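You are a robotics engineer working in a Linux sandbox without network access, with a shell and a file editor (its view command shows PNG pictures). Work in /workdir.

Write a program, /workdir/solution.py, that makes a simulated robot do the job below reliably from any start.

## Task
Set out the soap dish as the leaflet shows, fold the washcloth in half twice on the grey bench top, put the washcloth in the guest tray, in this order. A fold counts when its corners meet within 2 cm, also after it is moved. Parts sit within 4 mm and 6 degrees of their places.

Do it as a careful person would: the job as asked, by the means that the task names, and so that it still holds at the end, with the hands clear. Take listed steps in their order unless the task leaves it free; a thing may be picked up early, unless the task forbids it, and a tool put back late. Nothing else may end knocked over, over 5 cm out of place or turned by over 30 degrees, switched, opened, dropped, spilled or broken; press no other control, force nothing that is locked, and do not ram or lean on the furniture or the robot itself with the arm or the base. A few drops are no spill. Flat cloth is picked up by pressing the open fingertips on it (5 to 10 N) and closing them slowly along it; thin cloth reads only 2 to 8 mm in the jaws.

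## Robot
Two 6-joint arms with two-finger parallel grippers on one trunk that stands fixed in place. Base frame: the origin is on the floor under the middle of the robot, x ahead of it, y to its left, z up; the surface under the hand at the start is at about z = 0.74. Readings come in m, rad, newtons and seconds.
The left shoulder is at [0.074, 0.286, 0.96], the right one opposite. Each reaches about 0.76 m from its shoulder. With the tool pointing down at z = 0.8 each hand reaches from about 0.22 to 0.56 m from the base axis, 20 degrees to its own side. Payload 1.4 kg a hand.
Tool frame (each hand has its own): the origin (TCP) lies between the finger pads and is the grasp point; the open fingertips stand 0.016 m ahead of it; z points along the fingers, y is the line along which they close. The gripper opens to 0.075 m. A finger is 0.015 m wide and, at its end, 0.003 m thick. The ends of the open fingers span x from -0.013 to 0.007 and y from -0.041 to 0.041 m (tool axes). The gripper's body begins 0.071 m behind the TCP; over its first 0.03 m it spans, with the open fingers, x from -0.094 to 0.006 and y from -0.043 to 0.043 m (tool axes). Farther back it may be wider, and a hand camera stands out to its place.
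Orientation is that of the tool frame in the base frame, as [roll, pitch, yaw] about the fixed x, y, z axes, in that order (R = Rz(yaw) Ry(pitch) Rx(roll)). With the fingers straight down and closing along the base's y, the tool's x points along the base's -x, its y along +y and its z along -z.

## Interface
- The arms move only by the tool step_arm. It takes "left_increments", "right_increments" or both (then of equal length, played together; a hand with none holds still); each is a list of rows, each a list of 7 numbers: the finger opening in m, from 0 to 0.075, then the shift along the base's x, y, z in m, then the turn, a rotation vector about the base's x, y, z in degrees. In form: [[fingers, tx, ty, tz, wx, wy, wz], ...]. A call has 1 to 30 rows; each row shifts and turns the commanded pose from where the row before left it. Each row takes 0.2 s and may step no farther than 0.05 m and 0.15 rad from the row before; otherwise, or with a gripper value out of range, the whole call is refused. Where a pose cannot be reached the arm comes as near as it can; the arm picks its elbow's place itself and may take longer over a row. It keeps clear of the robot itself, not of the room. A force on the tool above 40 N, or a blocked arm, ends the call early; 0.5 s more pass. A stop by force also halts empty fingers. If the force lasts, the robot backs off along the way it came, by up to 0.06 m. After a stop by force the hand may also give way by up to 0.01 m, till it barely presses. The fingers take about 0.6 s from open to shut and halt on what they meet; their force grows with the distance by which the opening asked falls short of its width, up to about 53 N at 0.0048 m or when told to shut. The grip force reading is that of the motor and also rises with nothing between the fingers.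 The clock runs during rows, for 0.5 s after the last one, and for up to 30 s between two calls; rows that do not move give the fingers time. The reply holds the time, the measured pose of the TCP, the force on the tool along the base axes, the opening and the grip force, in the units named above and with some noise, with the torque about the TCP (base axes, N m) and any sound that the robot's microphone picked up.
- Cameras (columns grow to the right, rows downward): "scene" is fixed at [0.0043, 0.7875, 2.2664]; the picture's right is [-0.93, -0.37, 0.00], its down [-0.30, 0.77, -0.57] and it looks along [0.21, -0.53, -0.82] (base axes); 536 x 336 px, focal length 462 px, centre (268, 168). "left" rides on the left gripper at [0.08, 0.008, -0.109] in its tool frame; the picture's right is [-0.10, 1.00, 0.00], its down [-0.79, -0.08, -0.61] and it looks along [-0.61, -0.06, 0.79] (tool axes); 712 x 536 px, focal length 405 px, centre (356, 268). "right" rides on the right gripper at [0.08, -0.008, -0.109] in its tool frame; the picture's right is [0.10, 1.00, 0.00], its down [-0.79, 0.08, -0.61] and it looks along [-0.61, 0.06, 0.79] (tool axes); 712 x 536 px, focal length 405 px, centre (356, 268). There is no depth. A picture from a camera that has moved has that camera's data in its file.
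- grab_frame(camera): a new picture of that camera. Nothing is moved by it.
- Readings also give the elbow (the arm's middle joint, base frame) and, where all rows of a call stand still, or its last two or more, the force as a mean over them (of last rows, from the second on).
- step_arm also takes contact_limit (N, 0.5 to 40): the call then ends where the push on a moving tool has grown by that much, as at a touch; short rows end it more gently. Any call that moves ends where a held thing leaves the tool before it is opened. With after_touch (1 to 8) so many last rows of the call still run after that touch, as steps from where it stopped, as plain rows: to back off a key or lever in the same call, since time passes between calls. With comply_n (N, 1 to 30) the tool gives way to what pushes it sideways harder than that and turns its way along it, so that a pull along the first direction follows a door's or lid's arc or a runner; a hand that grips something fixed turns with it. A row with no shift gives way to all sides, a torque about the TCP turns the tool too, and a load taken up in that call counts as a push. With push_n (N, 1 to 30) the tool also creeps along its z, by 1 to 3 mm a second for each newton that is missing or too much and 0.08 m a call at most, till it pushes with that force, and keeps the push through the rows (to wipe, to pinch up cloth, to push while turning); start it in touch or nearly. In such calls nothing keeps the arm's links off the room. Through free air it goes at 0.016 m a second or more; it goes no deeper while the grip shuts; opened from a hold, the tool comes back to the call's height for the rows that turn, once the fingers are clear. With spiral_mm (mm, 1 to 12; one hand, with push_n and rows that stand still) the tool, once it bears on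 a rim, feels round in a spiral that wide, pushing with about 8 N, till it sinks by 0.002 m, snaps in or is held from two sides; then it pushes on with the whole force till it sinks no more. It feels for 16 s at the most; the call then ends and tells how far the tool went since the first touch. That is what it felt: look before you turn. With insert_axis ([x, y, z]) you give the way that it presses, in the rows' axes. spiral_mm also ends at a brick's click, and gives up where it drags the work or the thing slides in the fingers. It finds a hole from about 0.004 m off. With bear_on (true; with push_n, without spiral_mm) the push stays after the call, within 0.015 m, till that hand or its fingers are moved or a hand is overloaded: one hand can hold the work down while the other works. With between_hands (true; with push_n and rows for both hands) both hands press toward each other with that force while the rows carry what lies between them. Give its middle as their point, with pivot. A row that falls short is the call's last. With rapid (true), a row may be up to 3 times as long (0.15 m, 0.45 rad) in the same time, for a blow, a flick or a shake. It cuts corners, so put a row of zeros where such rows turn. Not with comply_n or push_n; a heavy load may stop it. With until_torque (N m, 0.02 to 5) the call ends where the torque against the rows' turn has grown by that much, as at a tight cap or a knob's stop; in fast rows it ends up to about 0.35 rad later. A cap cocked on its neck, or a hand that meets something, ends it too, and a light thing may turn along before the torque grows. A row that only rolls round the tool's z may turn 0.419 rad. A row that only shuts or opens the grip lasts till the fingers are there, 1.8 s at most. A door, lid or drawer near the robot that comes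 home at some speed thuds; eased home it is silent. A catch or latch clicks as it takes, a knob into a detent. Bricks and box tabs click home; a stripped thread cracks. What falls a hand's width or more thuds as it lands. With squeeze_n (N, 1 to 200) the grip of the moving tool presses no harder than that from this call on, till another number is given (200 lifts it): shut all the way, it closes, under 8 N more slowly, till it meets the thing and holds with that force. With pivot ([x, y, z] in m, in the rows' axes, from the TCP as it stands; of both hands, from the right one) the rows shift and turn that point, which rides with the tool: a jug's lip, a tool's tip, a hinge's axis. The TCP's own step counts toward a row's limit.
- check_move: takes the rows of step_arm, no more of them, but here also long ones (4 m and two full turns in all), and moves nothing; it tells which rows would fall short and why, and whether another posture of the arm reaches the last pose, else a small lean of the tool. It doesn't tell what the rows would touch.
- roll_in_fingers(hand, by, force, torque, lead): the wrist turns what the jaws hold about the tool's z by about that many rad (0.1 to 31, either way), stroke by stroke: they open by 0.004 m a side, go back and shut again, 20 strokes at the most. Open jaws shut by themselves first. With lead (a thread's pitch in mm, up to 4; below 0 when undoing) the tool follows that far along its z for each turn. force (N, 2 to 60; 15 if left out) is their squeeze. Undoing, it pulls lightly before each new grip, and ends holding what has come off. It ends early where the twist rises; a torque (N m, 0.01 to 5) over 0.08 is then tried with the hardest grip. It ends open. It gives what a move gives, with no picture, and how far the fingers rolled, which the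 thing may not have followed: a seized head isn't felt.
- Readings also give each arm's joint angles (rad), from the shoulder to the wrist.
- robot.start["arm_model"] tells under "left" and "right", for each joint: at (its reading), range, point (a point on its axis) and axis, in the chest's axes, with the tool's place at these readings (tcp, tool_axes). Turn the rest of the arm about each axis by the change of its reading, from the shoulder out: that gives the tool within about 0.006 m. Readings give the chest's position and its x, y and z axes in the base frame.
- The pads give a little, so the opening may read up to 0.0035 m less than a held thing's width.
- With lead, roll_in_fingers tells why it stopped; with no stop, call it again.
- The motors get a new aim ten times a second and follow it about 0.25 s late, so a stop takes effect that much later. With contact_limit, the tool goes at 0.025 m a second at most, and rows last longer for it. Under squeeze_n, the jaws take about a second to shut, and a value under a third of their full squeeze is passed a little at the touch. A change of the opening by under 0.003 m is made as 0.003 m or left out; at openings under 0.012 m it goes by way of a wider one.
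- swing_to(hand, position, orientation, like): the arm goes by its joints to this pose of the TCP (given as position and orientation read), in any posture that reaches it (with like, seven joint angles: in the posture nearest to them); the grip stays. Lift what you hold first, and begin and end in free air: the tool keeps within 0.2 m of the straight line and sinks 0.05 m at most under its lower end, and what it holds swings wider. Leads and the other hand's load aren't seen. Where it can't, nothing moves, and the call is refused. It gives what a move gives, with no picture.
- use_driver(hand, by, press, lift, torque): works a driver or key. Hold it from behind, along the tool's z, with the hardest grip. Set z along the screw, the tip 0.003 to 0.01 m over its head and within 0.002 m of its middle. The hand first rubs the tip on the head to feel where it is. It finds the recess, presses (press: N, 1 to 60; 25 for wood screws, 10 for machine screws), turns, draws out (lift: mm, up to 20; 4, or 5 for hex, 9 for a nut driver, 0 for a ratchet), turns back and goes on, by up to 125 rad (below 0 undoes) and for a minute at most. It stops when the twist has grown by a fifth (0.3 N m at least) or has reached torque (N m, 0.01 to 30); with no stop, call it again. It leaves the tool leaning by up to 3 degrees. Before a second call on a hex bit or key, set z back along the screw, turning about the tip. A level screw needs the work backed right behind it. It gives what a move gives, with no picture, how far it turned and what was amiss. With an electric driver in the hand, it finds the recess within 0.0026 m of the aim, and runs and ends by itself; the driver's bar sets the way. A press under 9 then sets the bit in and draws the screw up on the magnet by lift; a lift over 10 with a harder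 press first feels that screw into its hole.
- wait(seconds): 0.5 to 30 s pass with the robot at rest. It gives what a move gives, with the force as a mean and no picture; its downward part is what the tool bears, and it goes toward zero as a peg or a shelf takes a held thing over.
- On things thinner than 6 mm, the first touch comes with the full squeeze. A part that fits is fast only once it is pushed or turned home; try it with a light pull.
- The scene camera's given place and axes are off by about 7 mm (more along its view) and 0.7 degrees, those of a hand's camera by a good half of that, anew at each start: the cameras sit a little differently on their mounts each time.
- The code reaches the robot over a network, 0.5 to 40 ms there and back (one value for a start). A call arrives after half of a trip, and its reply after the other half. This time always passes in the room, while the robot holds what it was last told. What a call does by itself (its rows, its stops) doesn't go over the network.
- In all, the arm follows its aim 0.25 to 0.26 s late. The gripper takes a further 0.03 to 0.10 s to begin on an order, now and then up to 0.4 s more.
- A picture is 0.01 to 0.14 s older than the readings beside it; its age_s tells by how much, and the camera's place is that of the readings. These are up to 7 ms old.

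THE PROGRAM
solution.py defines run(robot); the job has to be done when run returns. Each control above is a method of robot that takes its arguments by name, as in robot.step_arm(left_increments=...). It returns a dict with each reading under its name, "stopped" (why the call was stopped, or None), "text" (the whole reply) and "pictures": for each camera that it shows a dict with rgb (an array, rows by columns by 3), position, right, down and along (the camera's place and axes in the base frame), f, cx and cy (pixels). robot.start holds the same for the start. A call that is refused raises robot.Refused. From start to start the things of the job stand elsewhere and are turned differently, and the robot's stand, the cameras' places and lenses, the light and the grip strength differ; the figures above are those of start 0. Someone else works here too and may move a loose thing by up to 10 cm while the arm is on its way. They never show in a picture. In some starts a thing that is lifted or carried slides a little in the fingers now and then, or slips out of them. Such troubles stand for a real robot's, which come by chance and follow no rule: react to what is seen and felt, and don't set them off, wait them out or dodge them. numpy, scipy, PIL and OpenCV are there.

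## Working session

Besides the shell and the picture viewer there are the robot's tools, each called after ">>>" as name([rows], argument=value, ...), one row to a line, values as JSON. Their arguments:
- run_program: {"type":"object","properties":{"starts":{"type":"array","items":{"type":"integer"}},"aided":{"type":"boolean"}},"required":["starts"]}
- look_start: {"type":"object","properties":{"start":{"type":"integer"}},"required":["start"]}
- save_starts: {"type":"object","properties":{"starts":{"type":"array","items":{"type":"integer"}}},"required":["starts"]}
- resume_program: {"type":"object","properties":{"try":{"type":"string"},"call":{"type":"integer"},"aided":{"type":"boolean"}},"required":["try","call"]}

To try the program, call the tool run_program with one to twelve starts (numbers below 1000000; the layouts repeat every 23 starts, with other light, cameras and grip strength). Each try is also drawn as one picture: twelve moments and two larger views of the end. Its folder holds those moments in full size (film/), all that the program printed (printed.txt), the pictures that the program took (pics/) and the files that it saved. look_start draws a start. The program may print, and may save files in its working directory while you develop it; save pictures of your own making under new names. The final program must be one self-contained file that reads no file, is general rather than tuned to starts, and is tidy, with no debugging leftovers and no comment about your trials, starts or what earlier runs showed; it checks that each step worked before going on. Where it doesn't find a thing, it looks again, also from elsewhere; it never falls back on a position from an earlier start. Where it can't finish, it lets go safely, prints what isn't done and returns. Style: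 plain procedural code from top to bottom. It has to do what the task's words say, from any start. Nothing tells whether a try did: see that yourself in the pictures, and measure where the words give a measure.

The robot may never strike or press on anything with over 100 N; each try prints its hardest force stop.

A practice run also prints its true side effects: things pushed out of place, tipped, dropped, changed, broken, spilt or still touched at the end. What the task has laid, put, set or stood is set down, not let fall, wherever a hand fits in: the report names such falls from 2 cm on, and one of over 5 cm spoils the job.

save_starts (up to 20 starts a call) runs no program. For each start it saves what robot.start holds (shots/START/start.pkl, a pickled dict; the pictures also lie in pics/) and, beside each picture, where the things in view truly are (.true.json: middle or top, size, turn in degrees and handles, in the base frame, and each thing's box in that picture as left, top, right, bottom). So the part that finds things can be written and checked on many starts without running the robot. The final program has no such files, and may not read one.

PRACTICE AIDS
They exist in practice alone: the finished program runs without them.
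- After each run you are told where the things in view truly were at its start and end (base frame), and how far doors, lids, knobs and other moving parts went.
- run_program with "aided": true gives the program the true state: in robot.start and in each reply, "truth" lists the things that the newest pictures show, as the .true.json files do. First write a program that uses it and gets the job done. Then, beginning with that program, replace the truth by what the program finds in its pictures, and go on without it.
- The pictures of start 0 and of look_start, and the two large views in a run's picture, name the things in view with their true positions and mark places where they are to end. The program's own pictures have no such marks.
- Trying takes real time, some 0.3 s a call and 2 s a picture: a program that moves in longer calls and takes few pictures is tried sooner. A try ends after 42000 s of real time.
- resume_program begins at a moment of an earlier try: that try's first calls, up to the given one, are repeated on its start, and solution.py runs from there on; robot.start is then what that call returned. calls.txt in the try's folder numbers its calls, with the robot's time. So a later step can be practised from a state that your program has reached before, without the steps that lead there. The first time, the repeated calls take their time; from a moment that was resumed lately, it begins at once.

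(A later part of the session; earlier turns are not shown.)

```bash
cd /workdir && cat src/10_arm.py
```

```text
"""Sets out the soap dish, folds the washcloth in half twice and lays it in the guest tray.

The arms' readings are some degrees off, so both arms are first calibrated on pictures of the
tray. Every thing is then measured again from close by before it is taken or set down, and each
step is checked in a new picture. Lengths are in m, angles in rad, places in the base frame.
"""
import cv2
import numpy as np
from scipy import ndimage
from scipy.optimize import least_squares
from scipy.spatial.transform import Rotation

HANDS = ("left", "right")
OTHER = {"left": "right", "right": "left"}
BENCH_Z = 0.74
UP = np.array([0.0, 0.0, 1.0])
DEG = np.pi / 180

ROBOT = {}    # the link to the robot and its last reply
ARM = {}      # by hand: model, calibration and state of the command
THINGS = {}   # by name: where the thing was last measured
MARKS = {}    # by name: the things that haven't been moved since, as landmarks
SIGHTS = []   # measurements of landmarks, for the calibration
BENCH = {}    # the bench top's front and left edges


# ------------------------------------------------------------------ geometry

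def turn(vector):
    return cv2.Rodrigues(np.asarray(vector, float))[0]


def turn_of(matrix):
    return Rotation.from_matrix(matrix).as_rotvec()


def yaw_matrix(yaw):
    return turn([0, 0, yaw])


def yaw_of(matrix):
    return np.arctan2(matrix[1, 0], matrix[0, 0])


def wrap(angle, period=2 * np.pi):
    return (angle + period / 2) % period - period / 2


def unit(vector):
    return vector / (np.linalg.norm(vector, axis=-1, keepdims=True) + 1e-12)


def heading(yaw):
    return np.array([np.cos(yaw), np.sin(yaw), 0.0])


def compose(a, b):
    """Poses are pairs of a position and a rotation matrix."""
    return a[0] + a[1] @ b[0], a[1] @ b[1]


def inverse(a):
    return -a[1].T @ a[0], a[1].T


def flat_pose(x, y, z, yaw):
    return np.array([x, y, z], float), yaw_matrix(yaw)


def apart(a, b, lever=0.06):
    """The distance of two poses, with their turn counted at this lever."""
    return np.linalg.norm(np.r_[a[0] - b[0], lever * turn_of(a[1] @ b[1].T)])


def raised(pose, height):
    return pose[0] + height * UP, pose[1]


# ------------------------------------------------------------------ the arms

JOINTS = [0, 1, 3, 4, 5, 6]
UPRIGHT = np.array([0, 0, 1, 1, 1, 0]) * np.pi / 2
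DOWN = np.diag([-1.0, 1.0, -1.0])
TIP = np.array([-0.001, 0.0, 0.016])   # between the fingertips, in the tool frame
OPEN = 0.075
FRICTION = np.array([0.0055, 0.021, 0.016, 0.010, 0.009, 0.010])   # how far a joint trails
STIFFNESS = np.array([80.0, 80.0, 80.0, 10.0, 10.0, 10.0])         # of the joints, in N m/rad

# Spread of an arm's errors: joint zeros, shift and tilt of its base, shift and turn of its hand, sag.
ERROR_SPREAD = np.r_[np.array([1, 1.5, 1.5, 3, 3, 3]) * DEG, [0.008] * 3, [0.6 * DEG] * 2,
                     [0.003] * 3, [1.5 * DEG] * 3, [0.02] * 2]


def tool_axes(yaw, lean=0.0, side=0.0):
    """Fingers down and closing across the heading yaw; lean tips them towards that heading."""
    return yaw_matrix(yaw) @ turn([side, 0, 0]) @ turn([0, -lean, 0]) @ DOWN


def chain(hand, q):
    """The model's TCP pose at these joint angles, with a point and the axis of each joint."""
    arm = ARM[hand]
    pose, points, axes = (np.zeros(3), np.eye(3)), [], []
    for point, axis, angle in zip(arm["point"], arm["axis"], q - arm["at"]):
        points.append(pose[0] + pose[1] @ point)
        axes.append(pose[1] @ axis)
        step = turn(axis * angle)
        pose = compose(pose, (point - step @ point, step))
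    return compose(pose, arm["tcp"]), np.array(points), np.array(axes)


def model_joints(hand, positions, axes):
    """Joint angles that give these TCP poses in the model; a stretched arm where too far."""
    tcp, points, joint_axes = ARM[hand]["upright"]
    wrist = np.array([points[3, 0], points[3, 1], points[4, 2]])
    fore = points[3] - points[2]
    upper, lower = np.linalg.norm(points[2] - points[1]), np.linalg.norm(fore)
    w = positions + axes @ (DOWN.T @ (wrist - tcp[0])) - np.r_[points[0, :2], points[1, 2]]
    swing = np.arctan2(w[:, 1], w[:, 0])
    local = Rotation.from_rotvec(np.outer(-swing, UP)).as_matrix() @ axes @ DOWN.T
    pitch = np.arctan2(local[:, 0, 2], local[:, 2, 2])
    tilt = -np.arcsin(np.clip(local[:, 1, 2], -1, 1))
    roll = np.arctan2(local[:, 1, 0], local[:, 1, 1])
    drop = points[3, 2] - wrist[2]
    out = np.hypot(w[:, 0], w[:, 1]) - (points[1, 0] - points[0, 0]) + drop * np.sin(pitch)
    high = w[:, 2] + drop * np.cos(pitch)
    bend = np.arccos(np.clip((out ** 2 + high ** 2 - upper ** 2 - lower ** 2) / (2 * upper * lower), -1, 1))
    shoulder = np.arctan2(out, high) - np.arctan2(lower * np.sin(bend), upper + lower * np.cos(bend))
    elbow = bend - np.arctan2(fore[0], fore[2])
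    return UPRIGHT + np.c_[swing * np.sign(joint_axes[0, 2]), shoulder, elbow, pitch - shoulder - elbow,
                           tilt * np.sign(joint_axes[4, 0]), roll * np.sign(joint_axes[5, 2])]


def sag_levers(q):
    """Rough level distance of the wrist from the shoulder and from the elbow."""
    fore = 0.25 * np.sin(q[..., 1] + q[..., 2] - 0.24)
    return np.stack([0.26 * np.sin(q[..., 1]) + fore - 0.35, fore - 0.2], -1)


def error_frames(hand):
    error, shoulder = ARM[hand]["error"], ARM[hand]["upright"][1][1]
    tilt = turn([error[9], error[10], 0])
    return (shoulder - tilt @ shoulder + error[6:9], tilt), (TIP + error[11:14], turn(error[14:17]))


def tip_pose(hand, q, with_twists=False):
    """Calibrated pose of the fingertips; on request also its twist for each of the arm's errors."""
    error, levers = ARM[hand]["error"], sag_levers(q)
    base, mount = error_frames(hand)
    tcp, points, axes = chain(hand, q + error[:6] + np.r_[0, error[17:] * levers, 0, 0, 0])
    pose = compose(compose(base, tcp), mount)
    if not with_twists:
        return pose
    joints = np.c_[np.cross(axes, pose[0] - base[0] - points @ base[1].T), axes]
    level, none = np.eye(3)[:2], np.zeros((3, 3))
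    return pose, np.r_[joints, np.c_[np.eye(3), none], np.c_[np.cross(level, pose[0] - points[1]), level],
                       np.c_[pose[1].T, none], np.c_[none, pose[1].T], joints[1:3] * levers[:, None]].T


def joints_for(hand, poses):
    """Joint readings that put the fingertips at these poses, and how much room the joints have left."""
    error = ARM[hand]["error"]
    base, mount = (inverse(frame) for frame in error_frames(hand))
    positions, axes = np.array([p[0] for p in poses]), np.array([p[1] for p in poses])
    q = model_joints(hand, (positions + axes @ mount[0]) @ base[1].T + base[0], base[1] @ axes @ mount[1])
    q -= error[:6]
    q[:, 1:3] -= error[17:] * sag_levers(q)
    low, high = ARM[hand]["range"].T
    return np.clip(q, low, high), np.minimum(q - low, high - q).min(1)


def in_reach(hand, poses, room=0.03):
    return joints_for(hand, poses)[1].min() > room


def hand_pose(hand):
    return tip_pose(hand, ARM[hand]["q"])


def read_tcp(reply, hand):
    return (np.array(reply[hand + "_position"]),
            Rotation.from_euler("xyz", reply[hand + "_orientation"]).as_matrix())


def take_reading(reply):
    ROBOT["reply"] = reply
    for hand in HANDS:
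        arm, (position, axes) = ARM[hand], read_tcp(reply, hand)
        q = model_joints(hand, position[None], axes[None])[0]
        arm.update(lead=arm["lead"] + arm.get("q", q) - q, q=q, width=reply[hand + "_grip_width"])


def camera_pose(picture):
    axes = np.array([picture["right"], picture["down"], picture["along"]], float).T
    return np.array(picture["position"], float), Rotation.from_matrix(axes).as_matrix()


def set_up(robot):
    ROBOT["link"] = robot
    for store in (THINGS, MARKS, SIGHTS, BENCH):
        store.clear()
    start = robot.start
    chest = np.array(start["chest position"])
    for hand in HANDS:
        model = start["arm_model"][hand]
        limits = np.array(model["range"])[JOINTS] + np.outer(FRICTION + 0.012, [1, -1])
        limits[2, 0] = 0.55   # the elbow stays a little bent
        tips = compose(read_tcp(start, hand), (TIP, np.eye(3)))
        ARM[hand] = {
            "at": np.array(model["at"])[JOINTS], "range": limits,
            "point": np.array(model["point"])[JOINTS] + chest, "axis": unit(np.array(model["axis"])[JOINTS]),
            "tcp": (np.array(model["tcp"]) + chest, Rotation.from_matrix(np.array(model["tool_axes"]).T).as_matrix()),
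            "camera": compose(inverse(tips), camera_pose(start["pictures"][hand])),
            "error": np.zeros(len(ERROR_SPREAD)), "grip": OPEN}
        forget_lead(hand)
        ARM[hand]["upright"] = chain(hand, UPRIGHT)
    take_reading(start)


# ------------------------------------------------------------------ moving

def forget_lead(hand):
    """After a stop the command stands about at the reading, until the joints show how they trail it."""
    ARM[hand].update(lead=np.zeros(6), bias=np.zeros(6), unsure=np.ones(6, bool))


def send(rows, **options):
    """Plays rows for one or both hands and tells whether they ran in full."""
    count = len(next(iter(rows.values())))
    for first in range(0, count, 30):
        lists = {hand + "_increments": np.asarray(part[first:first + 30], float).tolist()
                 for hand, part in rows.items()}
        reply = ROBOT["link"].step_arm(**lists, **options)
        take_reading(reply)
        if reply["stopped"] or "out of reach" in reply["text"]:
            for hand in rows:
                forget_lead(hand)
            return False
    return True


def still_rows(openings):
    return [[opening, 0, 0, 0, 0, 0, 0] for opening in openings]


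def rows_along(hand, commands):
    """Rows that take the hand's command through these joint angles."""
    arm = ARM[hand]
    poses = [chain(hand, q)[0] for q in [arm["q"] + arm["lead"], *commands]]
    return np.array([np.r_[arm["grip"], b[0] - a[0], turn_of(b[1] @ a[1].T) / DEG] for a, b in zip(poses, poses[1:])])


def send_commands(commands, rest=1, **options):
    rows = {hand: rows_along(hand, path) for hand, path in commands.items()}
    sizes = np.max([np.maximum(np.linalg.norm(r[:, 1:4], axis=1) / 0.049, np.linalg.norm(r[:, 4:], axis=1) / 8.4)
                    for r in rows.values()], axis=0)
    pieces = sizes.astype(int) + 1
    for hand, part in rows.items():
        part[:, 1:] /= pieces[:, None]
        rows[hand] = list(np.repeat(part, pieces, axis=0)) + still_rows([ARM[hand]["grip"]] * rest)
    if not send(rows, **options):
        return False
    for hand, path in commands.items():
        ARM[hand]["lead"] = path[-1] - ARM[hand]["q"]
    return True


def follow(paths, touching=False, push=0.0, rest=1, **options):
    """Takes the joints along these paths. Each command leads its joint by what friction holds back,
    and by as much more as presses the fingertips down with the force push."""
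    commands, ways, biases, before = {}, {}, {}, {hand: ARM[hand]["q"] for hand in paths}
    for hand, path in paths.items():
        aim, lead, way = ARM[hand]["q"], ARM[hand]["lead"] - ARM[hand]["bias"], np.zeros(6)
        biases[hand] = -push * tip_pose(hand, path[-1], True)[1][2, :6] / STIFFNESS
        commands[hand] = []
        for q in path:
            moves = abs(q - aim) > 0.0015
            way = np.where(moves, np.sign(q - aim), way)
            pull = np.clip(way * lead, 0.85 * FRICTION, 2.5 * FRICTION) if len(path) == 1 else FRICTION
            lead = np.where(moves, way * pull, lead)
            aim = np.where(moves, q, aim)
            commands[hand].append(aim + lead + biases[hand])
        ways[hand] = way
    if not send_commands(commands, rest, **options):
        return False
    for hand in paths:
        arm = ARM[hand]
        arm["bias"] = biases[hand]
        if not touching and not push:
            gone = abs(arm["q"] - before[hand]) * (ways[hand] != 0)
            trust = (gone > 0.004) * np.where(arm["unsure"], 1.0, np.where(gone > 0.1, 0.6, 0.2))
            arm["lead"] += trust * (ways[hand] * FRICTION - arm["lead"])
            arm["unsure"] &= trust == 0
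    return True


def eased(count):
    """Fractions of a move that starts briskly and ends gently."""
    share = np.arange(1, count + 1) / count
    return np.sin(share * np.pi / 2) if count > 2 else share


def between(a, b, share):
    return a[0] + share * (b[0] - a[0]), turn(share * turn_of(b[1] @ a[1].T)) @ a[1]


def move(targets, step=0.025, within=None, **options):
    """Moves the fingertips in straight lines; with within, goes on until they are that near."""
    starts = {hand: hand_pose(hand) for hand in targets}
    count = 1 + int(max(max(np.linalg.norm(pose[0] - starts[hand][0]) / step,
                            np.linalg.norm(turn_of(pose[1] @ starts[hand][1].T)) / 0.1)
                        for hand, pose in targets.items()))
    done = follow({hand: joints_for(hand, [between(starts[hand], pose, s) for s in eased(count)])[0]
                   for hand, pose in targets.items()}, **options)
    for hand, pose in targets.items() if within else ():
        settle(hand, pose, within)
    return done


def miss(hand, pose):
    return apart(hand_pose(hand), pose)


def nudge(hand, point, shift, yaw=0.0):
    """Shifts a point that rides with the hand by a little, and turns it. The wrist sticks least, so it does
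    the work; the shoulder joins in only to change the height."""
    pose, twists = tip_pose(hand, ARM[hand]["q"], True)
    speeds = np.r_[twists[:3, :6] + np.cross(twists[3:, :6].T, point - pose[0]).T, twists[5:, :6]]
    aims, joints = ([0, 1, 2, 3], [1, 3, 4, 5]) if shift[2] else ([0, 1, 3], [3, 4, 5])
    q, (low, high) = ARM[hand]["q"].copy(), ARM[hand]["range"].T
    q[joints] += np.linalg.solve(speeds[np.ix_(aims, joints)], np.r_[shift, yaw][aims])
    if (q < low - 0.005).any() or (q > high + 0.005).any():
        q = joints_for(hand, [(pose[0] + shift, yaw_matrix(yaw) @ pose[1])])[0][0]
    return follow({hand: [np.clip(q, low, high)]})


def settle(hand, pose, within):
    """Makes up for what the fingertips still miss of a pose near by, till they are about this near to it."""
    for slack in within * np.array([1, 1, 1, 1.3, 1.7, 2.5]):
        now = hand_pose(hand)
        shift, twist = pose[0] - now[0], turn_of(pose[1] @ now[1].T)
        if np.linalg.norm(shift) > 0.016 or np.linalg.norm(twist[:2]) > 25 * slack:
            follow({hand: joints_for(hand, [pose])[0]})
        elif np.linalg.norm([*shift, 0.04 * twist[2]]) > slack:
            nudge(hand, now[0], shift * [1, 1, abs(shift[2]) > 0.7 * slack], twist[2])
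        else:
            break


def press(hands, force):
    """Lowers the fingertips onto what is just beneath them, and presses with this force."""
    for _ in range(5):
        before = {hand: hand_pose(hand) for hand in hands}
        follow({hand: joints_for(hand, [raised(before[hand], -0.001)])[0] for hand in hands}, push=force, rest=0)
        if all(before[hand][0][2] - hand_pose(hand)[0][2] < 0.0015 for hand in hands):
            break


def travel(hand, pose, height=0.0):
    """Goes to a pose by the joints; on the way the fingertips keep above height and both ends."""
    for _ in range(3):
        now, width = hand_pose(hand), ARM[hand]["width"]
        far = np.linalg.norm((pose[0] - now[0])[:2]) > 0.03 or np.linalg.norm(turn_of(pose[1] @ now[1].T)) > 0.4
        floor = max(min(now[0][2], pose[0][2]), height if far else 0.0)
        stops = [ARM[hand]["q"]] + [lifted_joints(hand, end, floor) for end in (now, pose)]
        stops.append(joints_for(hand, [pose])[0][0])
        path = []
        for leg, (a, b) in enumerate(zip(stops, stops[1:])):
            size = np.max(abs(b - a) / [0.08, 0.08, 0.1, 0.12, 0.12, 0.13])
            for share in eased(int(size * 1.3) + 2) if size > 0.02 else ():
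                q = a + share * (b - a)
                path.append(lifted_joints(hand, tip_pose(hand, q), floor) if leg == 1 else q)
        if not path or follow({hand: path}, rest=2):
            return True
        if ARM[hand]["grip"] == 0 and ARM[hand]["width"] < 0.7 * width:
            break   # what it held is gone
    return False


def lifted_joints(hand, pose, floor=0.0):
    """Joint angles for this pose, raised to floor if lower; the tool tips outwards to spare the arm."""
    position = np.r_[pose[0][:2], max(pose[0][2], floor)]
    outwards = unit(np.cross(position - ARM[hand]["point"][0], UP))
    tips = np.arange(0, 1.2, 0.01)
    q, room = joints_for(hand, [(position, turn(outwards * tip) @ pose[1]) for tip in tips])
    return q[np.argmin(tips + 20 * np.maximum(-room, 0) + np.maximum(0.85 - q[:, 2], 0))]


def set_grip(hand, opening, rows=4, **options):
    ARM[hand]["grip"] = opening
    return any(send({hand: still_rows([opening] * rows)}, **options) for _ in range(3))


def back_off(hand, height=0.05):
    move({hand: tip_pose(hand, lifted_joints(hand, raised(hand_pose(hand), height)))}, 0.012)


def park(hand):
    """Takes the arm out to its own side, clear of the other one."""
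    yaw = (0.35 if hand == "left" else -0.35)
    pose = np.r_[ARM[hand]["point"][0][:2], 0.98] + 0.22 * heading(yaw), tool_axes(yaw, 5 * DEG)
    if np.linalg.norm(hand_pose(hand)[0] - pose[0]) > 0.04:
        travel(hand, pose, 0.87)
```

```bash
cd /workdir && cat src/40_parts.py
```

```text
# ------------------------------------------------------------------ choosing how to take a part

LEANS = np.arange(-20, 36, 5) * DEG
SIDES = (0, -3, 3, -6, 6)   # sideways tilts that a grip may have, in degrees
GRIP_HEIGHT = {"dish": 0.008, "rest": 0.011, "soap": 0.009}   # of the fingertips above a part's foot
SEAT = {"dish": TRAY_FLOOR, "rest": TRAY_FLOOR + 0.004, "soap": TRAY_FLOOR + 0.026}   # its foot in the tray
RIM = {"dish": DECK, "rest": TRAY_FLOOR + 0.0185, "soap": TRAY_FLOOR + 0.026}          # what it has to clear


def grip_on(name, lean, flip=0.0, side=0.0, height=0.0):
    """The fingertips' pose in a part's own frame."""
    return (max(height, GRIP_HEIGHT[name]) + 0.007 * abs(np.sin(lean))) * UP, tool_axes(flip, lean, side)


def grip_costs(hand, name, poses, sides=(0,)):
    """For each pose of a part and each lean: the cost of the best grip in reach, and its flip and side tilt."""
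    choices = np.array([(flip, side * DEG) for flip in (0, np.pi) for side in sides])
    grips = [grip_on(name, lean, *choice) for lean in LEANS for choice in choices]
    tips = [compose(pose, grip) for pose in poses for grip in grips]
    room = np.minimum(joints_for(hand, tips)[1], joints_for(hand, [raised(tip, 0.035) for tip in tips])[1])
    room = room.reshape(len(poses), len(LEANS), len(choices))
    costs = (abs(choices[:, 1]) / (2 * DEG) + ((LEANS[:, None] - 5 * DEG) / (22 * DEG)) ** 2
             + np.where(room > 0.015, 0.1 / (abs(room) + 0.05), np.inf))
    return costs.min(2), choices[costs.argmin(2)]


def clearance(without):
    """For each cell of the grid, how far it is to the bench's edges and to all things but this one."""
    free = ~BENCH["taken"] & (bench_margin(GRID) > -0.015)
    for name, (position, axes) in THINGS.items():
        if name != without:
            free &= (abs((GRID - position[:2]) @ axes[:2, :2]) > SHAPES[name]["size"][:2] / 2).any(2)
    return ndimage.distance_transform_edt(free) * CELL


def seat_of(name, tray):
    return compose(tray, flat_pose(0, POCKET_Y, SEAT[name], 0))


def at_seat(name):
    return np.linalg.norm(THINGS[name][0] - seat_of(name, THINGS["tray"])[0]) < 0.02


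def plan_carry(name):
    """The hand and lean for a part, and the free spot to take it to first if it can't go to the tray at once."""
    take = {hand: grip_costs(hand, name, [THINGS[name]], SIDES)[0][0] for hand in HANDS}
    put = grip_costs("right", name, [seat_of(name, THINGS["tray"])], SIDES + (-9, 9))[0][0]
    plans = [((take["right"] + put).min(), "right", LEANS[(take["right"] + put).argmin()], None)]
    free = clearance(name)[::10, ::10]
    cells = GRID[::10, ::10]
    near = (free > 0.055) & (cells[..., 0] < 0.58) & (cells[..., 1] > THINGS["tray"][0][1])
    near &= np.linalg.norm(cells - ARM["right"]["point"][0][:2], axis=2) < 0.62
    spots = [flat_pose(*cell, BENCH_Z, yaw) for cell in cells[near] for yaw in np.arange(0, np.pi, 15 * DEG)]
    if spots and plans[0][0] > 5 and not at_seat(name):
        there = {hand: grip_costs(hand, name, spots)[0] for hand in HANDS}
        onwards = (there["right"] + put).min(1) + np.repeat(0.1 / np.minimum(free[near], 0.08), 12)
        for hand in HANDS:
            costs = take[hand] + there[hand] + onwards[:, None]
            spot, lean = np.unravel_index(costs.argmin(), costs.shape)
            plans.append((costs.min() + 2, hand, LEANS[lean], spots[spot]))
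    cost, *plan = min(plans, key=lambda plan: plan[0])
    dbg("plan", name, [(round(float(p[0]), 1), p[1], round(p[2] / DEG), p[3] and ps(p[3])) for p in plans])
    return plan if np.isfinite(cost) else None


# ------------------------------------------------------------------ moving a part

def holds(hand, name):
    return abs(ARM[hand]["width"] - SHAPES[name]["size"][1] + 0.001) < 0.006


def take_part(hand, name, lean):
    """Grips a part and lifts it a little. Gives its pose in the hand, or None."""
    pose, again = THINGS[name], at_seat(name)
    flip, side = grip_costs(hand, name, [pose], SIDES + (-9, 9))[1][0, abs(LEANS - lean).argmin()]
    height = RIM[name] + 0.003 + BENCH_Z - pose[0][2] if again else 0.0
    grip = grip_on(name, lean, flip, side, height)
    park(OTHER[hand])
    ARM[hand]["grip"] = OPEN if again else min(OPEN, SHAPES[name]["size"][1] + 0.02)
    travel(hand, raised(compose(pose, grip), 0.045), 0.85)
    for above in (0.022, 0.0):
        found = measure(still_look(hand), name, pose, 0.02)
        if found and apart(found["pose"], pose) < 0.025:
            pose = levelled(found["pose"], found["pose"][0][2])
        elif not again:
            return back_off(hand)
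        dbg("take", name, ps(pose), "hand", ps(hand_pose(hand)))
        move({hand: raised(compose(pose, grip), above)}, 0.008, 0.0015)
    MARKS.pop(name, None)
    dbg("grip at", (hand_pose(hand)[0] - compose(pose, grip)[0]) * 1000, miss(hand, compose(pose, grip)))
    set_grip(hand, 0.0, 8, squeeze_n=25)
    dbg("width", ARM[hand]["width"])
    if not holds(hand, name):
        return let_go(hand)
    held = compose(inverse(hand_pose(hand)), pose)
    move({hand: raised(hand_pose(hand), 0.03)}, 0.01)
    upright = inverse(grip_on(name, lean, flip))
    return part_in_hand(still_look(hand), name, (held[0] * [1, 0, 1], upright[1])) or let_go(hand)


def part_in_hand(view, name, held, thorough=True):
    """Measures anew how a part lies in the hand; None if it is gone."""
    if not holds(view["camera"], name):
        return None
    part, spread = compose(view["hand"], held), np.r_[0.005, 0.003, 0.003, 1.5 * DEG, 5 * DEG, 2 * DEG]
    slips = ((0, 0), (-0.01, 0), (0.01, 0), (0, -0.2), (0, 0.2))
    for count, share in ((1, 0.6), (5, 0.42))[thorough:]:
        starts = [compose(part, (shift * X, turn(pitch * Y))) for shift, pitch in slips[:count]]
        found = best_fit(view, name, starts, spread, 0.005, {}, share, 15)
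        if found:
            dbg("held", name, compose(inverse(part), found["pose"])[0] * 1000, turn_of(part[1].T @ found["pose"][1]) / DEG)
            return compose(inverse(view["hand"]), found["pose"])
    return held


def let_go(hand):
    set_grip(hand, OPEN, 4)
    back_off(hand)


def hand_for(hand, goal, held):
    """The fingertips' pose that puts the held part at the goal, tipped sideways if it is out of reach otherwise."""
    for side in (0, -2, 2, -4, 4, -6, 6, -9, 9):
        tipped = goal[0] + 0.029 * abs(side) * DEG * UP, goal[1] @ turn(side * DEG * X)
        pose = compose(tipped, inverse(held))
        if in_reach(hand, [pose, raised(pose, 0.02)], 0.005):
            return pose
    return None


def carry(hand, held, goal, height):
    """Takes the held part to this height over the goal, turned the way that is in reach. Gives that goal."""
    def ease(end):
        pose = compose(end, inverse(held))
        facing = abs(wrap(yaw_of(pose[1]) + np.pi - bearing(hand, end[0]))) < 2.1
        return joints_for(hand, [pose])[1][0] + (hand_for(hand, end, held) is not None) + facing

    goal = max(goal, compose(goal, flat_pose(0, 0, 0, np.pi)), key=ease)
    travel(hand, raised(hand_for(hand, goal, held) or compose(goal, inverse(held)), height), 0.84)
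    return goal


def set_on_bench(hand, name, held, spot):
    """Sets the held part down at a spot, or beside it if something has come to lie there."""
    for _ in range(4):
        spot = carry(hand, held, spot, 0.025)
        held = part_in_hand(still_look(hand), name, held)
        if not held:
            break
        THINGS[name] = spot
        move({hand: raised(compose(spot, inverse(held)), -0.005)}, 0.005, touching=True)
        dbg("set on bench", compose(hand_pose(hand), held)[0][2] - BENCH_Z)
        if compose(hand_pose(hand), held)[0][2] < BENCH_Z + 0.008:
            break
        BENCH["taken"] |= np.linalg.norm(GRID - spot[0][:2], axis=2) < 0.04
        cells = GRID[clearance(name) > 0.055]
        spot = np.r_[min(cells, key=lambda cell: np.linalg.norm(cell - spot[0][:2] + [0.02, 0])), BENCH_Z], spot[1]
    let_go(hand)
    return bool(held)


def draw_nearer(name):
    """Slides a part that is out of reach towards the nearest arm, with the shut fingertips pressed on it."""
    hand, (position, axes) = nearest_hand(THINGS[name][0]), THINGS[name]
    yaw, size = bearing(hand, position), SHAPES[name]["size"]
    spot = position - 0.2 * size[0] * axes[:, 0] * (axes[:, 0] @ heading(yaw))
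    spot[2] += 0.007 if name == "dish" else size[2] + 0.003
    lengthwise = tool_axes(yaw + wrap(yaw_of(axes) - yaw, np.pi))
    poses = [(spot, turn(np.cross(heading(yaw), UP) * tilt) @ lengthwise) for tilt in np.arange(15, 46, 3) * DEG]
    pose = next((pose for pose in poses if in_reach(hand, [pose, raised(pose, 0.02)], 0.15)), poses[-1])
    park(OTHER[hand])
    ARM[hand]["grip"] = OPEN
    travel(hand, (pose[0] - 0.045 * pose[1][:, 2] + 0.02 * UP, pose[1]), 0.85)
    found = measure(still_look(hand), name, THINGS[name], 0.02)
    if not found:
        return back_off(hand)
    pose = pose[0] + found["pose"][0] - position, pose[1]
    set_grip(hand, 0.0, 4, squeeze_n=25)
    move({hand: raised(pose, 0.008)}, 0.01, 0.003)
    move({hand: pose}, 0.005, touching=True)
    press([hand], 4)
    free = clearance(name)

    def room(way):
        cells = ((position - np.outer([0.04, 0.08], heading(way)))[:, :2] - GRID[0, 0]) // CELL
        return min(*free[tuple(cells.astype(int).T)], 0.045) - 0.015 * abs(way - yaw)

    way = max(yaw + np.arange(-50, 51, 10) * DEG, key=room)
    dbg("draw", name, hand, (way - yaw) / DEG, ps(hand_pose(hand)), pose[0], pose[1][:, 2])
    move({hand: (hand_pose(hand)[0] - 0.07 * heading(way), pose[1])}, 0.005, push=4)
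    dbg("drawn", ps(hand_pose(hand)))
    move({hand: (hand_pose(hand)[0] - 0.02 * pose[1][:, 2] + 0.04 * UP, pose[1])}, 0.01)
    set_grip(hand, OPEN, 3)
    MARKS.pop(name, None)
    THINGS[name] = position - 0.06 * heading(way), axes


# ------------------------------------------------------------------ seating a part

LEVEL = np.eye(3)
ASKEW = {}   # by name: how a seated part lies off its place, in the tray's axes


def around(name, tray, part=None):
    """The tray and the parts that come before this one, in their places; also this one, if its pose is given."""
    things = {"tray": tray} | {other: seat_of(other, tray) for other in PARTS[:PARTS.index(name)]}
    return things | {name: part} if part else things


def without(things, name):
    return {other: pose for other, pose in things.items() if other != name}


def tray_in_view(view, things, anew):
    """The tray's pose as a close picture shows it; with anew it is searched for, as it may have been moved."""
    tray, spread = things["tray"], np.r_[0.003, 0.003, 0.002, 0.5 * DEG, 0.5 * DEG, 0.7 * DEG] * (2 if anew else 0.5)
    starts = [tray]
    if anew:
        starts += [turned_like(pose, tray) for pose in candidates([view], "tray", 1, tray[0], 0.12)]
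        starts += [compose(tray, (shift, LEVEL)) for shift in (0.012 * Y, -0.012 * Y, 0.008 * X, -0.008 * X)]
    found = best_fit(view, "tray", starts, spread, 0.007 if anew else 0.0025, without(things, "tray"), 0.5, 40)
    dbg("tray in view", found and (compose(inverse(tray), found["pose"])[0] * 1000, turn_of(tray[1].T @ found["pose"][1]) / DEG))
    return found and found["pose"]


def tray_by_dish(view, things, anew):
    """The tray's pose as the dish in its pocket shows it."""
    spread = np.r_[0.003, 0.003, 0.002, 0.5 * DEG, 0.5 * DEG, 0.7 * DEG] * (1.5 if anew else 0.5)
    found = best_fit(view, "dish", [things["dish"]], spread, 0.005 if anew else 0.003, without(things, "dish"), 0.55, 22)
    dbg("dish in view", found and (compose(inverse(things["dish"]), found["pose"])[0] * 1000, turn_of(things["dish"][1].T @ found["pose"][1]) / DEG))
    return found and compose(found["pose"], inverse(flat_pose(0, POCKET_Y, SEAT["dish"], 0)))


def look_at_seat(hand, name, job, anew=False):
    """Measures the held part and its seat in one picture and notes them in job; False if one of them is gone."""
    view = still_look(hand)
    job["held"] = part_in_hand(view, name, job["held"], anew)
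    if not job["held"]:
        return False
    part, seen = compose(view["hand"], job["held"]), None
    if anew or name == "dish":
        seen = tray_in_view(view, around(name, job["tray"], part), anew)
    if name != "dish":
        seen = tray_by_dish(view, around(name, seen or job["tray"], part), anew) or seen
    job["tray"] = seen or job["tray"]
    seat = seat_of(name, job["tray"])
    if name == "soap":
        seat = compose(seat, (ASKEW["rest"][:3] * [0.6, 0.6, 0], yaw_matrix(0.6 * ASKEW["rest"][5])))
    job.update(part=part, seat=turned_like(seat, part))
    job["lies"] = compose(inverse(job["seat"]), part)
    dbg("lies", name, job["lies"][0] * 1000, turn_of(job["lies"][1]) / DEG, true_lie(name))
    return bool(seen) or not anew


def hand_over_seat(hand, job, lie):
    """The fingertips' pose that gives the held part this pose in its seat's frame."""
    goal = compose(job["seat"], lie)
    return hand_for(hand, goal, job["held"]) or compose(goal, inverse(job["held"]))


def hover(hand, name, job, lie):
    move({hand: hand_over_seat(hand, job, lie)}, 0.008, 0.0015)
    return look_at_seat(hand, name, job)


def line_up(hand, name, job, lie, within):
    """Nudges the held part, at its present height, till the pictures show it over this place."""
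    for _ in range(4):
        shift = job["seat"][1] @ (lie[0] - job["lies"][0]) * [1, 1, 0]
        yaw = wrap(yaw_of(lie[1]) - yaw_of(job["lies"][1]))
        astray = np.linalg.norm([*shift, 0.04 * yaw])
        if astray < within:
            break
        if astray > 0.006:
            move({hand: (hand_pose(hand)[0] + shift, yaw_matrix(yaw) @ hand_pose(hand)[1])}, 0.008, 0.0015)
        else:
            nudge(hand, job["part"][0], shift, yaw)
        if not look_at_seat(hand, name, job):
            return False
    return True


def sink(hand, name, job, heights):
    """Lowers the held part straight down, by way of these heights over its seat, and looks where it has got to."""
    start, height = hand_pose(hand), job["lies"][0][2]
    for lower in heights:
        settle(hand, raised(start, lower - height), 0.0011)
    return look_at_seat(hand, name, job)


def lower_dish(hand, job):
    """Dips a corner of the dish into the pocket and slides it against both walls. Let go, it then drops in."""
    def dipped(corner, height):
        axes, low = turn([-8 * DEG * corner[1], 5 * DEG * corner[0], 0]), corner * SHAPES["dish"]["size"] / 2
        return low - axes @ low - 0.0045 * corner + height * UP, axes

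    def ease(corner):
        pose = compose(compose(job["seat"], dipped(corner, 0.005)), inverse(job["held"]))
        return min(joints_for(hand, [pose])[1][0], 0.1) - max(np.arccos(-pose[1][2, 2]) - 25 * DEG, 0) / 4

    corner = max((x * X + y * Y for x in (1, -1) for y in (1, -1)), key=ease)
    over, inside = dipped(corner, 0.012), dipped(corner, 0.0015)
    dbg("corner", corner, ease(corner), over[0] * 1000)
    for _ in range(3):
        if not (hover(hand, "dish", job, over) and line_up(hand, "dish", job, over, 0.0015)
                and sink(hand, "dish", job, [inside[0][2]])):
            return
        low = compose(job["lies"], (corner * SHAPES["dish"]["size"] / 2, LEVEL))[0]
        dbg("low corner", low * 1000)
        if low[2] < 0.0045:
            way = corner * (SHAPES["dish"]["size"] / 2 + 0.004) - low * [1, 1, 0]
            nudge(hand, job["part"][0], job["seat"][1] @ way * [1, 1, 0])
            dbg("pushed", look_at_seat(hand, "dish", job))
            return


def lower_rest(hand, job):
    """Lowers the rest till it is well inside the dish, with the fingertips still above the rim."""
    depth, aim = RIM["rest"] - SEAT["rest"], 0.0
    for _ in range(4):
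        over = aim * X + (depth + 0.003) * UP, LEVEL
        if not (hover(hand, "rest", job, over) and line_up(hand, "rest", job, over, 0.001)):
            return
        before = job["held"]
        if not sink(hand, "rest", job, [depth, 0.0065]):
            return
        risen = (before[1].T @ job["held"][1])[2, 0]   # its front end, if the rim has tipped it in the fingers
        if abs(risen) > 0.07:
            aim -= 0.002 * np.sign(risen)
        elif job["lies"][0][2] < depth - 0.004:
            line_up(hand, "rest", job, (0 * X, LEVEL), 0.0013)
            return


def lower_soap(hand, job):
    over = 0.005 * UP, LEVEL
    if hover(hand, "soap", job, over) and line_up(hand, "soap", job, over, 0.0015) and sink(hand, "soap", job, [0.0015]):
        line_up(hand, "soap", job, over, 0.0011)


def set_in_tray(hand, name, held):
    """Takes the held part to its seat, lines it up in pictures that show both, lowers it and lets go."""
    job, depth = {"held": held}, RIM[name] - SEAT[name]
    for last in (False, True):
        job["tray"] = THINGS["tray"]
        carry(hand, job["held"], seat_of(name, job["tray"]), depth + 0.035)
        if look_at_seat(hand, name, job, True) or not job["held"] or last:
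            break
        back_off(hand)
        find_tray_with(OTHER[hand])
    if job["held"] and hover(hand, name, job, ((depth + 0.016) * UP, LEVEL)):
        {"dish": lower_dish, "rest": lower_rest, "soap": lower_soap}[name](hand, job)
    let_go(hand)
    if job["held"]:
        THINGS[name] = job["seat"]
        note_tray(job["tray"])
    return bool(job["held"])


def note_tray(pose):
    """The tray slides easily; once it has, it is a new landmark."""
    if apart(pose, THINGS["tray"], 0.1) > 0.005:
        MARKS.pop("tray", None)
        THINGS["tray"] = levelled(pose, BENCH_Z)


def find_tray_with(hand):
    """Looks for the tray near its last place, with the hand that holds nothing."""
    guess = THINGS["tray"]
    for distance in (0.42, 0.36):
        found = measure(go_look(hand, guess[0], distance, lean=-20 * DEG, floor=0.88), "tray", guess, 0.14)
        if found:
            guess = found["pose"]
    note_tray(guess)
    park(hand)


def fits_at_seat(view, name):
    """Fits a part as if it sat in its seat, on the rim, and with each end or side on the rim.
    For each of these: the share of its edges that fit, and its shift and turn from the seat."""
    tray = tray_in_view(view, around(name, THINGS["tray"], seat_of(name, THINGS["tray"])), True)
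    if not tray:
        return None
    note_tray(tray)
    if name != "dish":
        tray = tray_by_dish(view, around(name, tray, seat_of(name, tray)), True) or tray
    seat, rise, size = seat_of(name, tray), RIM[name] - SEAT[name], SHAPES[name]["size"]
    lies = [(0 * UP, LEVEL), (rise * UP, LEVEL)]
    lies += [(0.004 * way + rise / 2 * UP, turn(np.cross(way, UP) * rise / abs(way @ size))) for way in (X, -X, Y, -Y)]
    spread = np.r_[0.003, 0.003, 0.002, 1.5 * DEG, 1.5 * DEG, 3 * DEG]
    fits = [fit(view, name, compose(seat, lie), spread, 0.005, around(name, tray)) for lie in lies]
    if not all(fits):
        return None
    lies = [compose(inverse(seat), found["pose"]) for found in fits]
    return np.array([np.r_[found["share"], lie[0], turn_of(lie[1])] for found, lie in zip(fits, lies)])


def is_seated(name):
    """Looks from two sides whether a part sits in its place, and notes where it is; None if it doesn't show there."""
    tables = []
    for swing, lean in np.array([(15, -20), (-30, 10), (50, -5)]) * DEG:
        view = go_look("right", seat_of(name, THINGS["tray"])[0], 0.2, swing, lean, above=10 * DEG, floor=0.83)
        table = fits_at_seat(view, name) if view else None
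        tables += [] if table is None else [table]
        if len(tables) == 2:
            break
    if not tables:
        return None
    table = np.mean(tables, axis=0)
    best = table[np.argmax(table[:, 0] + 0.03 * (np.arange(len(table)) == 0))]
    dbg("seated", name, len(tables), table[:, 0].round(2), best[1:4] * 1000, best[4:] / DEG, true_lie(name))
    if best[0] < {"dish": 0.5, "rest": 0.3, "soap": 0.42}[name]:
        return None
    ASKEW[name] = best[1:]
    THINGS[name] = compose(seat_of(name, THINGS["tray"]), (best[1:4], turn(best[4:])))
    astray = best[1:3] - (0.5 * ASKEW["rest"][:2] if name == "soap" else 0)
    return bool(np.linalg.norm(astray) < (0.0024 if name == "soap" else 0.0032) and best[3] < 0.0035
                and np.linalg.norm(best[4:6]) < 3.2 * DEG and abs(best[6]) < 4 * DEG)


def bring_to_tray(name):
    """Takes a part from where it is to its seat, by way of a nearer spot if need be."""
    for _ in range(7):
        plan = plan_carry(name)
        if plan:
            hand, lean, spot = plan
            held = take_part(hand, name, lean)
            if held and spot and set_on_bench(hand, name, held, spot):
                continue
            if held and not spot and set_in_tray(hand, name, held):
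                return True
        else:
            draw_nearer(name)
        if not find(name):
            break
    return False


def set_out(name):
    """Sets a part in its place, and sets it anew while the pictures show it askew."""
    for _ in range(4):
        if not bring_to_tray(name):
            break
        seated = is_seated(name)
        if not seated and name != "dish" and is_seated("dish") is False and set_out("dish"):
            seated = is_seated(name)
        if seated:
            return True
        if seated is None and not find(name):
            break
    return False
```

```bash
cd /workdir && cat src/30_survey.py
```

```text
# ------------------------------------------------------------------ looking round

def bearing(hand, point):
    away = point - ARM[hand]["point"][0]
    return np.arctan2(away[1], away[0])


def view_pose(hand, target, distance, axes, above):
    """The pose from which the camera sees the target at this angle above its axis."""
    place, camera_axes = ARM[hand]["camera"]
    return target - axes @ (distance * camera_axes @ [0, -np.sin(above), np.cos(above)] + place), axes


def go_look(hand, target, distance, swing=0.0, lean=-15 * DEG, side=0.0, above=6 * DEG, floor=0.85):
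    """Takes a picture of the target from the free pose in reach that is most like the one asked."""
    park(OTHER[hand])
    costs, poses = [], []
    for farther in (0, -0.03, 0.04, 0.08, 0.13, 0.2, 0.3):
        for share in (1, 0.75, 0.5, 0.25, 0):
            for more in np.arange(-20, 56, 5) * DEG:
                axes = tool_axes(bearing(hand, target) + swing * share, lean + more, side * share)
                pose = view_pose(hand, target, distance + farther, axes, above)
                if pose[0][2] >= floor and 0.16 < pose[0][0] < 0.57 and -27 * DEG < lean + more < 35 * DEG:
                    costs.append((farther / 0.06) ** 2 + ((1 - share) / 0.4) ** 2 + (more / (15 * DEG)) ** 2)
                    poses.append(pose)
    if not poses:
        return None
    costs = np.where(joints_for(hand, poses)[1] > 0.03, costs, np.inf)
    if np.isinf(costs.min()):
        return None
    travel(hand, poses[costs.argmin()], 0.86)
    return still_look(hand)


def still_look(hand):
    """A picture from the hand's camera once the arm has come to rest."""
    for _ in range(3):
        before = hand_pose(hand)
        set_grip(hand, ARM[hand]["grip"], 1)
        if miss(hand, before) < 0.0005:
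            break
    return look(hand)


def nearest_hand(point):
    return min(HANDS, key=lambda hand: np.linalg.norm((point - ARM[hand]["point"][0])[:2]))


def turned_like(pose, model):
    """The pose or its half turn, whichever is more like the model."""
    return pose if pose[1][:, 0] @ model[1][:, 0] > 0 else compose(pose, flat_pose(0, 0, 0, np.pi))


def measure(view, name, guess, radius=0.05):
    """Measures a thing that stands upright within radius of the guess; None if it doesn't show there."""
    if view is None:
        return None
    sure = is_calibrated(view["camera"])
    spread = np.r_[0.01, 0.01, 0.004, DEG, DEG, 5 * DEG] * (1 if sure else [2, 2, 4, 4, 4, 1])
    starts = [guess] + [turned_like(pose, guess) for pose in candidates([view], name, 2, guess[0], radius, guess[0][2])]
    if name == "tray" and name not in THINGS:
        starts += [compose(pose, flat_pose(0, 0, 0, np.pi)) for pose in starts]
    search = 0.02 if name == "tray" and not sure else 0.007
    others = {other: pose for other, pose in THINGS.items() if other not in (name, "tray")
              and np.linalg.norm(pose[0] - guess[0]) > 0.04}
    return best_fit(view, name, starts, spread, search, others, 0.42 if name == "rest" else 0.5, 150 if name == "tray" else 30)


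def sight(hand, name, guess, distance, *angles, **options):
    """Goes to look at a thing on the bench, and notes it if it is there."""
    view = go_look(hand, guess[0] + 0.01 * UP, distance, *angles, **options)
    found = measure(view, name, guess, 0.07)
    if found:
        note_sight(view, name, found)
    return found and view


def overview(hand, shift=0.0):
    """Pictures of this hand's half of the work place."""
    side = 1 if hand == "left" else -1
    views = [go_look(hand, np.array([x, side * y, BENCH_Z]), distance, swing * side + shift, lean, above=14 * DEG, floor=0.89)
             for x, y, distance, swing, lean in ((0.27, 0.15, 0.33, -0.3, -0.4), (0.50, 0.26, 0.43, 0.0, 0.0),
                                                 (0.55, 0.0, 0.45, 0.2, 0.1))]
    return [view for view in views if view]


def confirm(name, guess):
    """Whether the thing stands at the guess, in two pictures from different sides."""
    hand = "right" if name == "tray" else nearest_hand(guess[0])
    distance, floor = (0.32, 0.85) if name == "tray" else (0.23, 0.82)
    known = THINGS.pop(name, None), MARKS.pop(name, None), len(SIGHTS)
    if known[1] and apart(known[0], guess) < 0.01:
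        THINGS[name], MARKS[name] = known[:2]
    if sight(hand, name, guess, distance, -20 * DEG, floor=floor):
        mark = MARKS[name]
        for swing in (40 * DEG, -55 * DEG):
            if sight(hand, name, THINGS[name], distance, swing, floor=floor) and MARKS[name] is mark:
                return True
    del SIGHTS[known[2]:]
    THINGS.pop(name, None)
    MARKS.pop(name, None)
    return False


def find(name, views=()):
    """Looks for a thing on the bench: where it was, in these views, then in new ones from elsewhere."""
    if name in THINGS and confirm(name, levelled(THINGS[name], BENCH_Z)):
        return True
    for shift in (None, 0.0, 0.6, -0.6):
        if shift is not None:
            views = overview("left", shift) + overview("right", shift) + [look("scene")]
        for guess in candidates(views, name, 4) if views else []:
            if confirm(name, guess):
                return True
    return False


def bench_edge(views, axis, inner, outer, across):
    """The first long straight edge of the grey top on the way from inner to outer along this axis."""
    along = np.arange(inner, outer, np.sign(outer - inner) * CELL)
    grid = np.stack(np.meshgrid(along, np.arange(*across, CELL), indexing="ij"), -1)[..., ::1 - 2 * axis]
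    total, weight = 0.0, 15.0
    for view in views:
        light, shown = from_above(view, view["log"], BENCH_Z, grid)
        grey = from_above(view, colourful(view), BENCH_Z, grid)[0] < 0.12
        shown = (shown[4:] > 0) & (shown[:-4] > 0) & grey[:-4]
        step = np.clip((light[4:] - light[:-4]) / 0.2, -1, 1) * shown[..., None]
        total, weight = total + abs(step.sum(1)).max(1), weight + shown.sum(1)
    score = ndimage.gaussian_filter1d(total / weight, 1.5)
    peaks = (score == ndimage.maximum_filter1d(score, 15)) & (score > 0.65 * score.max())
    dbg("edge", axis, along[2:-2][peaks], score[peaks], score[:max(1, peaks.argmax() - 8)].max())
    return along[2 + peaks.argmax()]


def map_bench(views):
    """Notes the bench top's edges, and the cells on which something coloured lies."""
    total, weight = 0.0, 0.01
    for view in views:
        colour, shown = from_above(refresh(view), colourful(view), BENCH_Z + 0.005)
        total, weight = total + shown * (colour > 0.15), weight + shown
    BENCH["taken"] = total / weight > 0.6
    BENCH["front"] = bench_edge(views, 0, 0.38, 0.12, (-0.45, 0.2))
    BENCH["left"] = bench_edge(views, 1, 0.15, 0.55, (BENCH["front"] + 0.02, 0.75))


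def survey():
    """Calibrates the cameras and arms on the tray and the parts, and finds the bench top's edges."""
    views = {hand: overview(hand) for hand in HANDS}
    park("right")
    scene = look("scene")
    for hand in HANDS:
        calibrate_camera(hand, views[hand])
    if not find("tray", [refresh(view) for view in views["left"] + views["right"]] + [scene]):
        return False
    for hand, stands in (("right", ((0.30, 45, 10, 12), (0.26, 0, 10, -15), (0.28, -50, 0, 0), (0.33, -40, -25, 12))),
                         ("left", ((0.42, 0, -20, 0), (0.36, 25, -10, 12), (0.34, -35, -10, -12), (0.28, -10, 0, 0)))):
        for distance, *angles in stands:
            view = sight(hand, "tray", THINGS["tray"], distance, *np.array(angles) * DEG, floor=0.88 if hand == "left" else 0.85)
            views[hand] += [view] if view else []
    for hand in HANDS:
        calibrate_camera(hand, views[hand])
    calibrate()
    views = views["left"] + views["right"]
    map_bench(views)
    for name in PARTS:
        if not find(name, [refresh(view) for view in views] + [scene]):
            return False
    for hand in HANDS:
        for name in PARTS:
            if hand != nearest_hand(THINGS[name][0]):
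                sight(hand, name, THINGS[name], 0.25, floor=0.85)
    map_bench(views)
    return True
```

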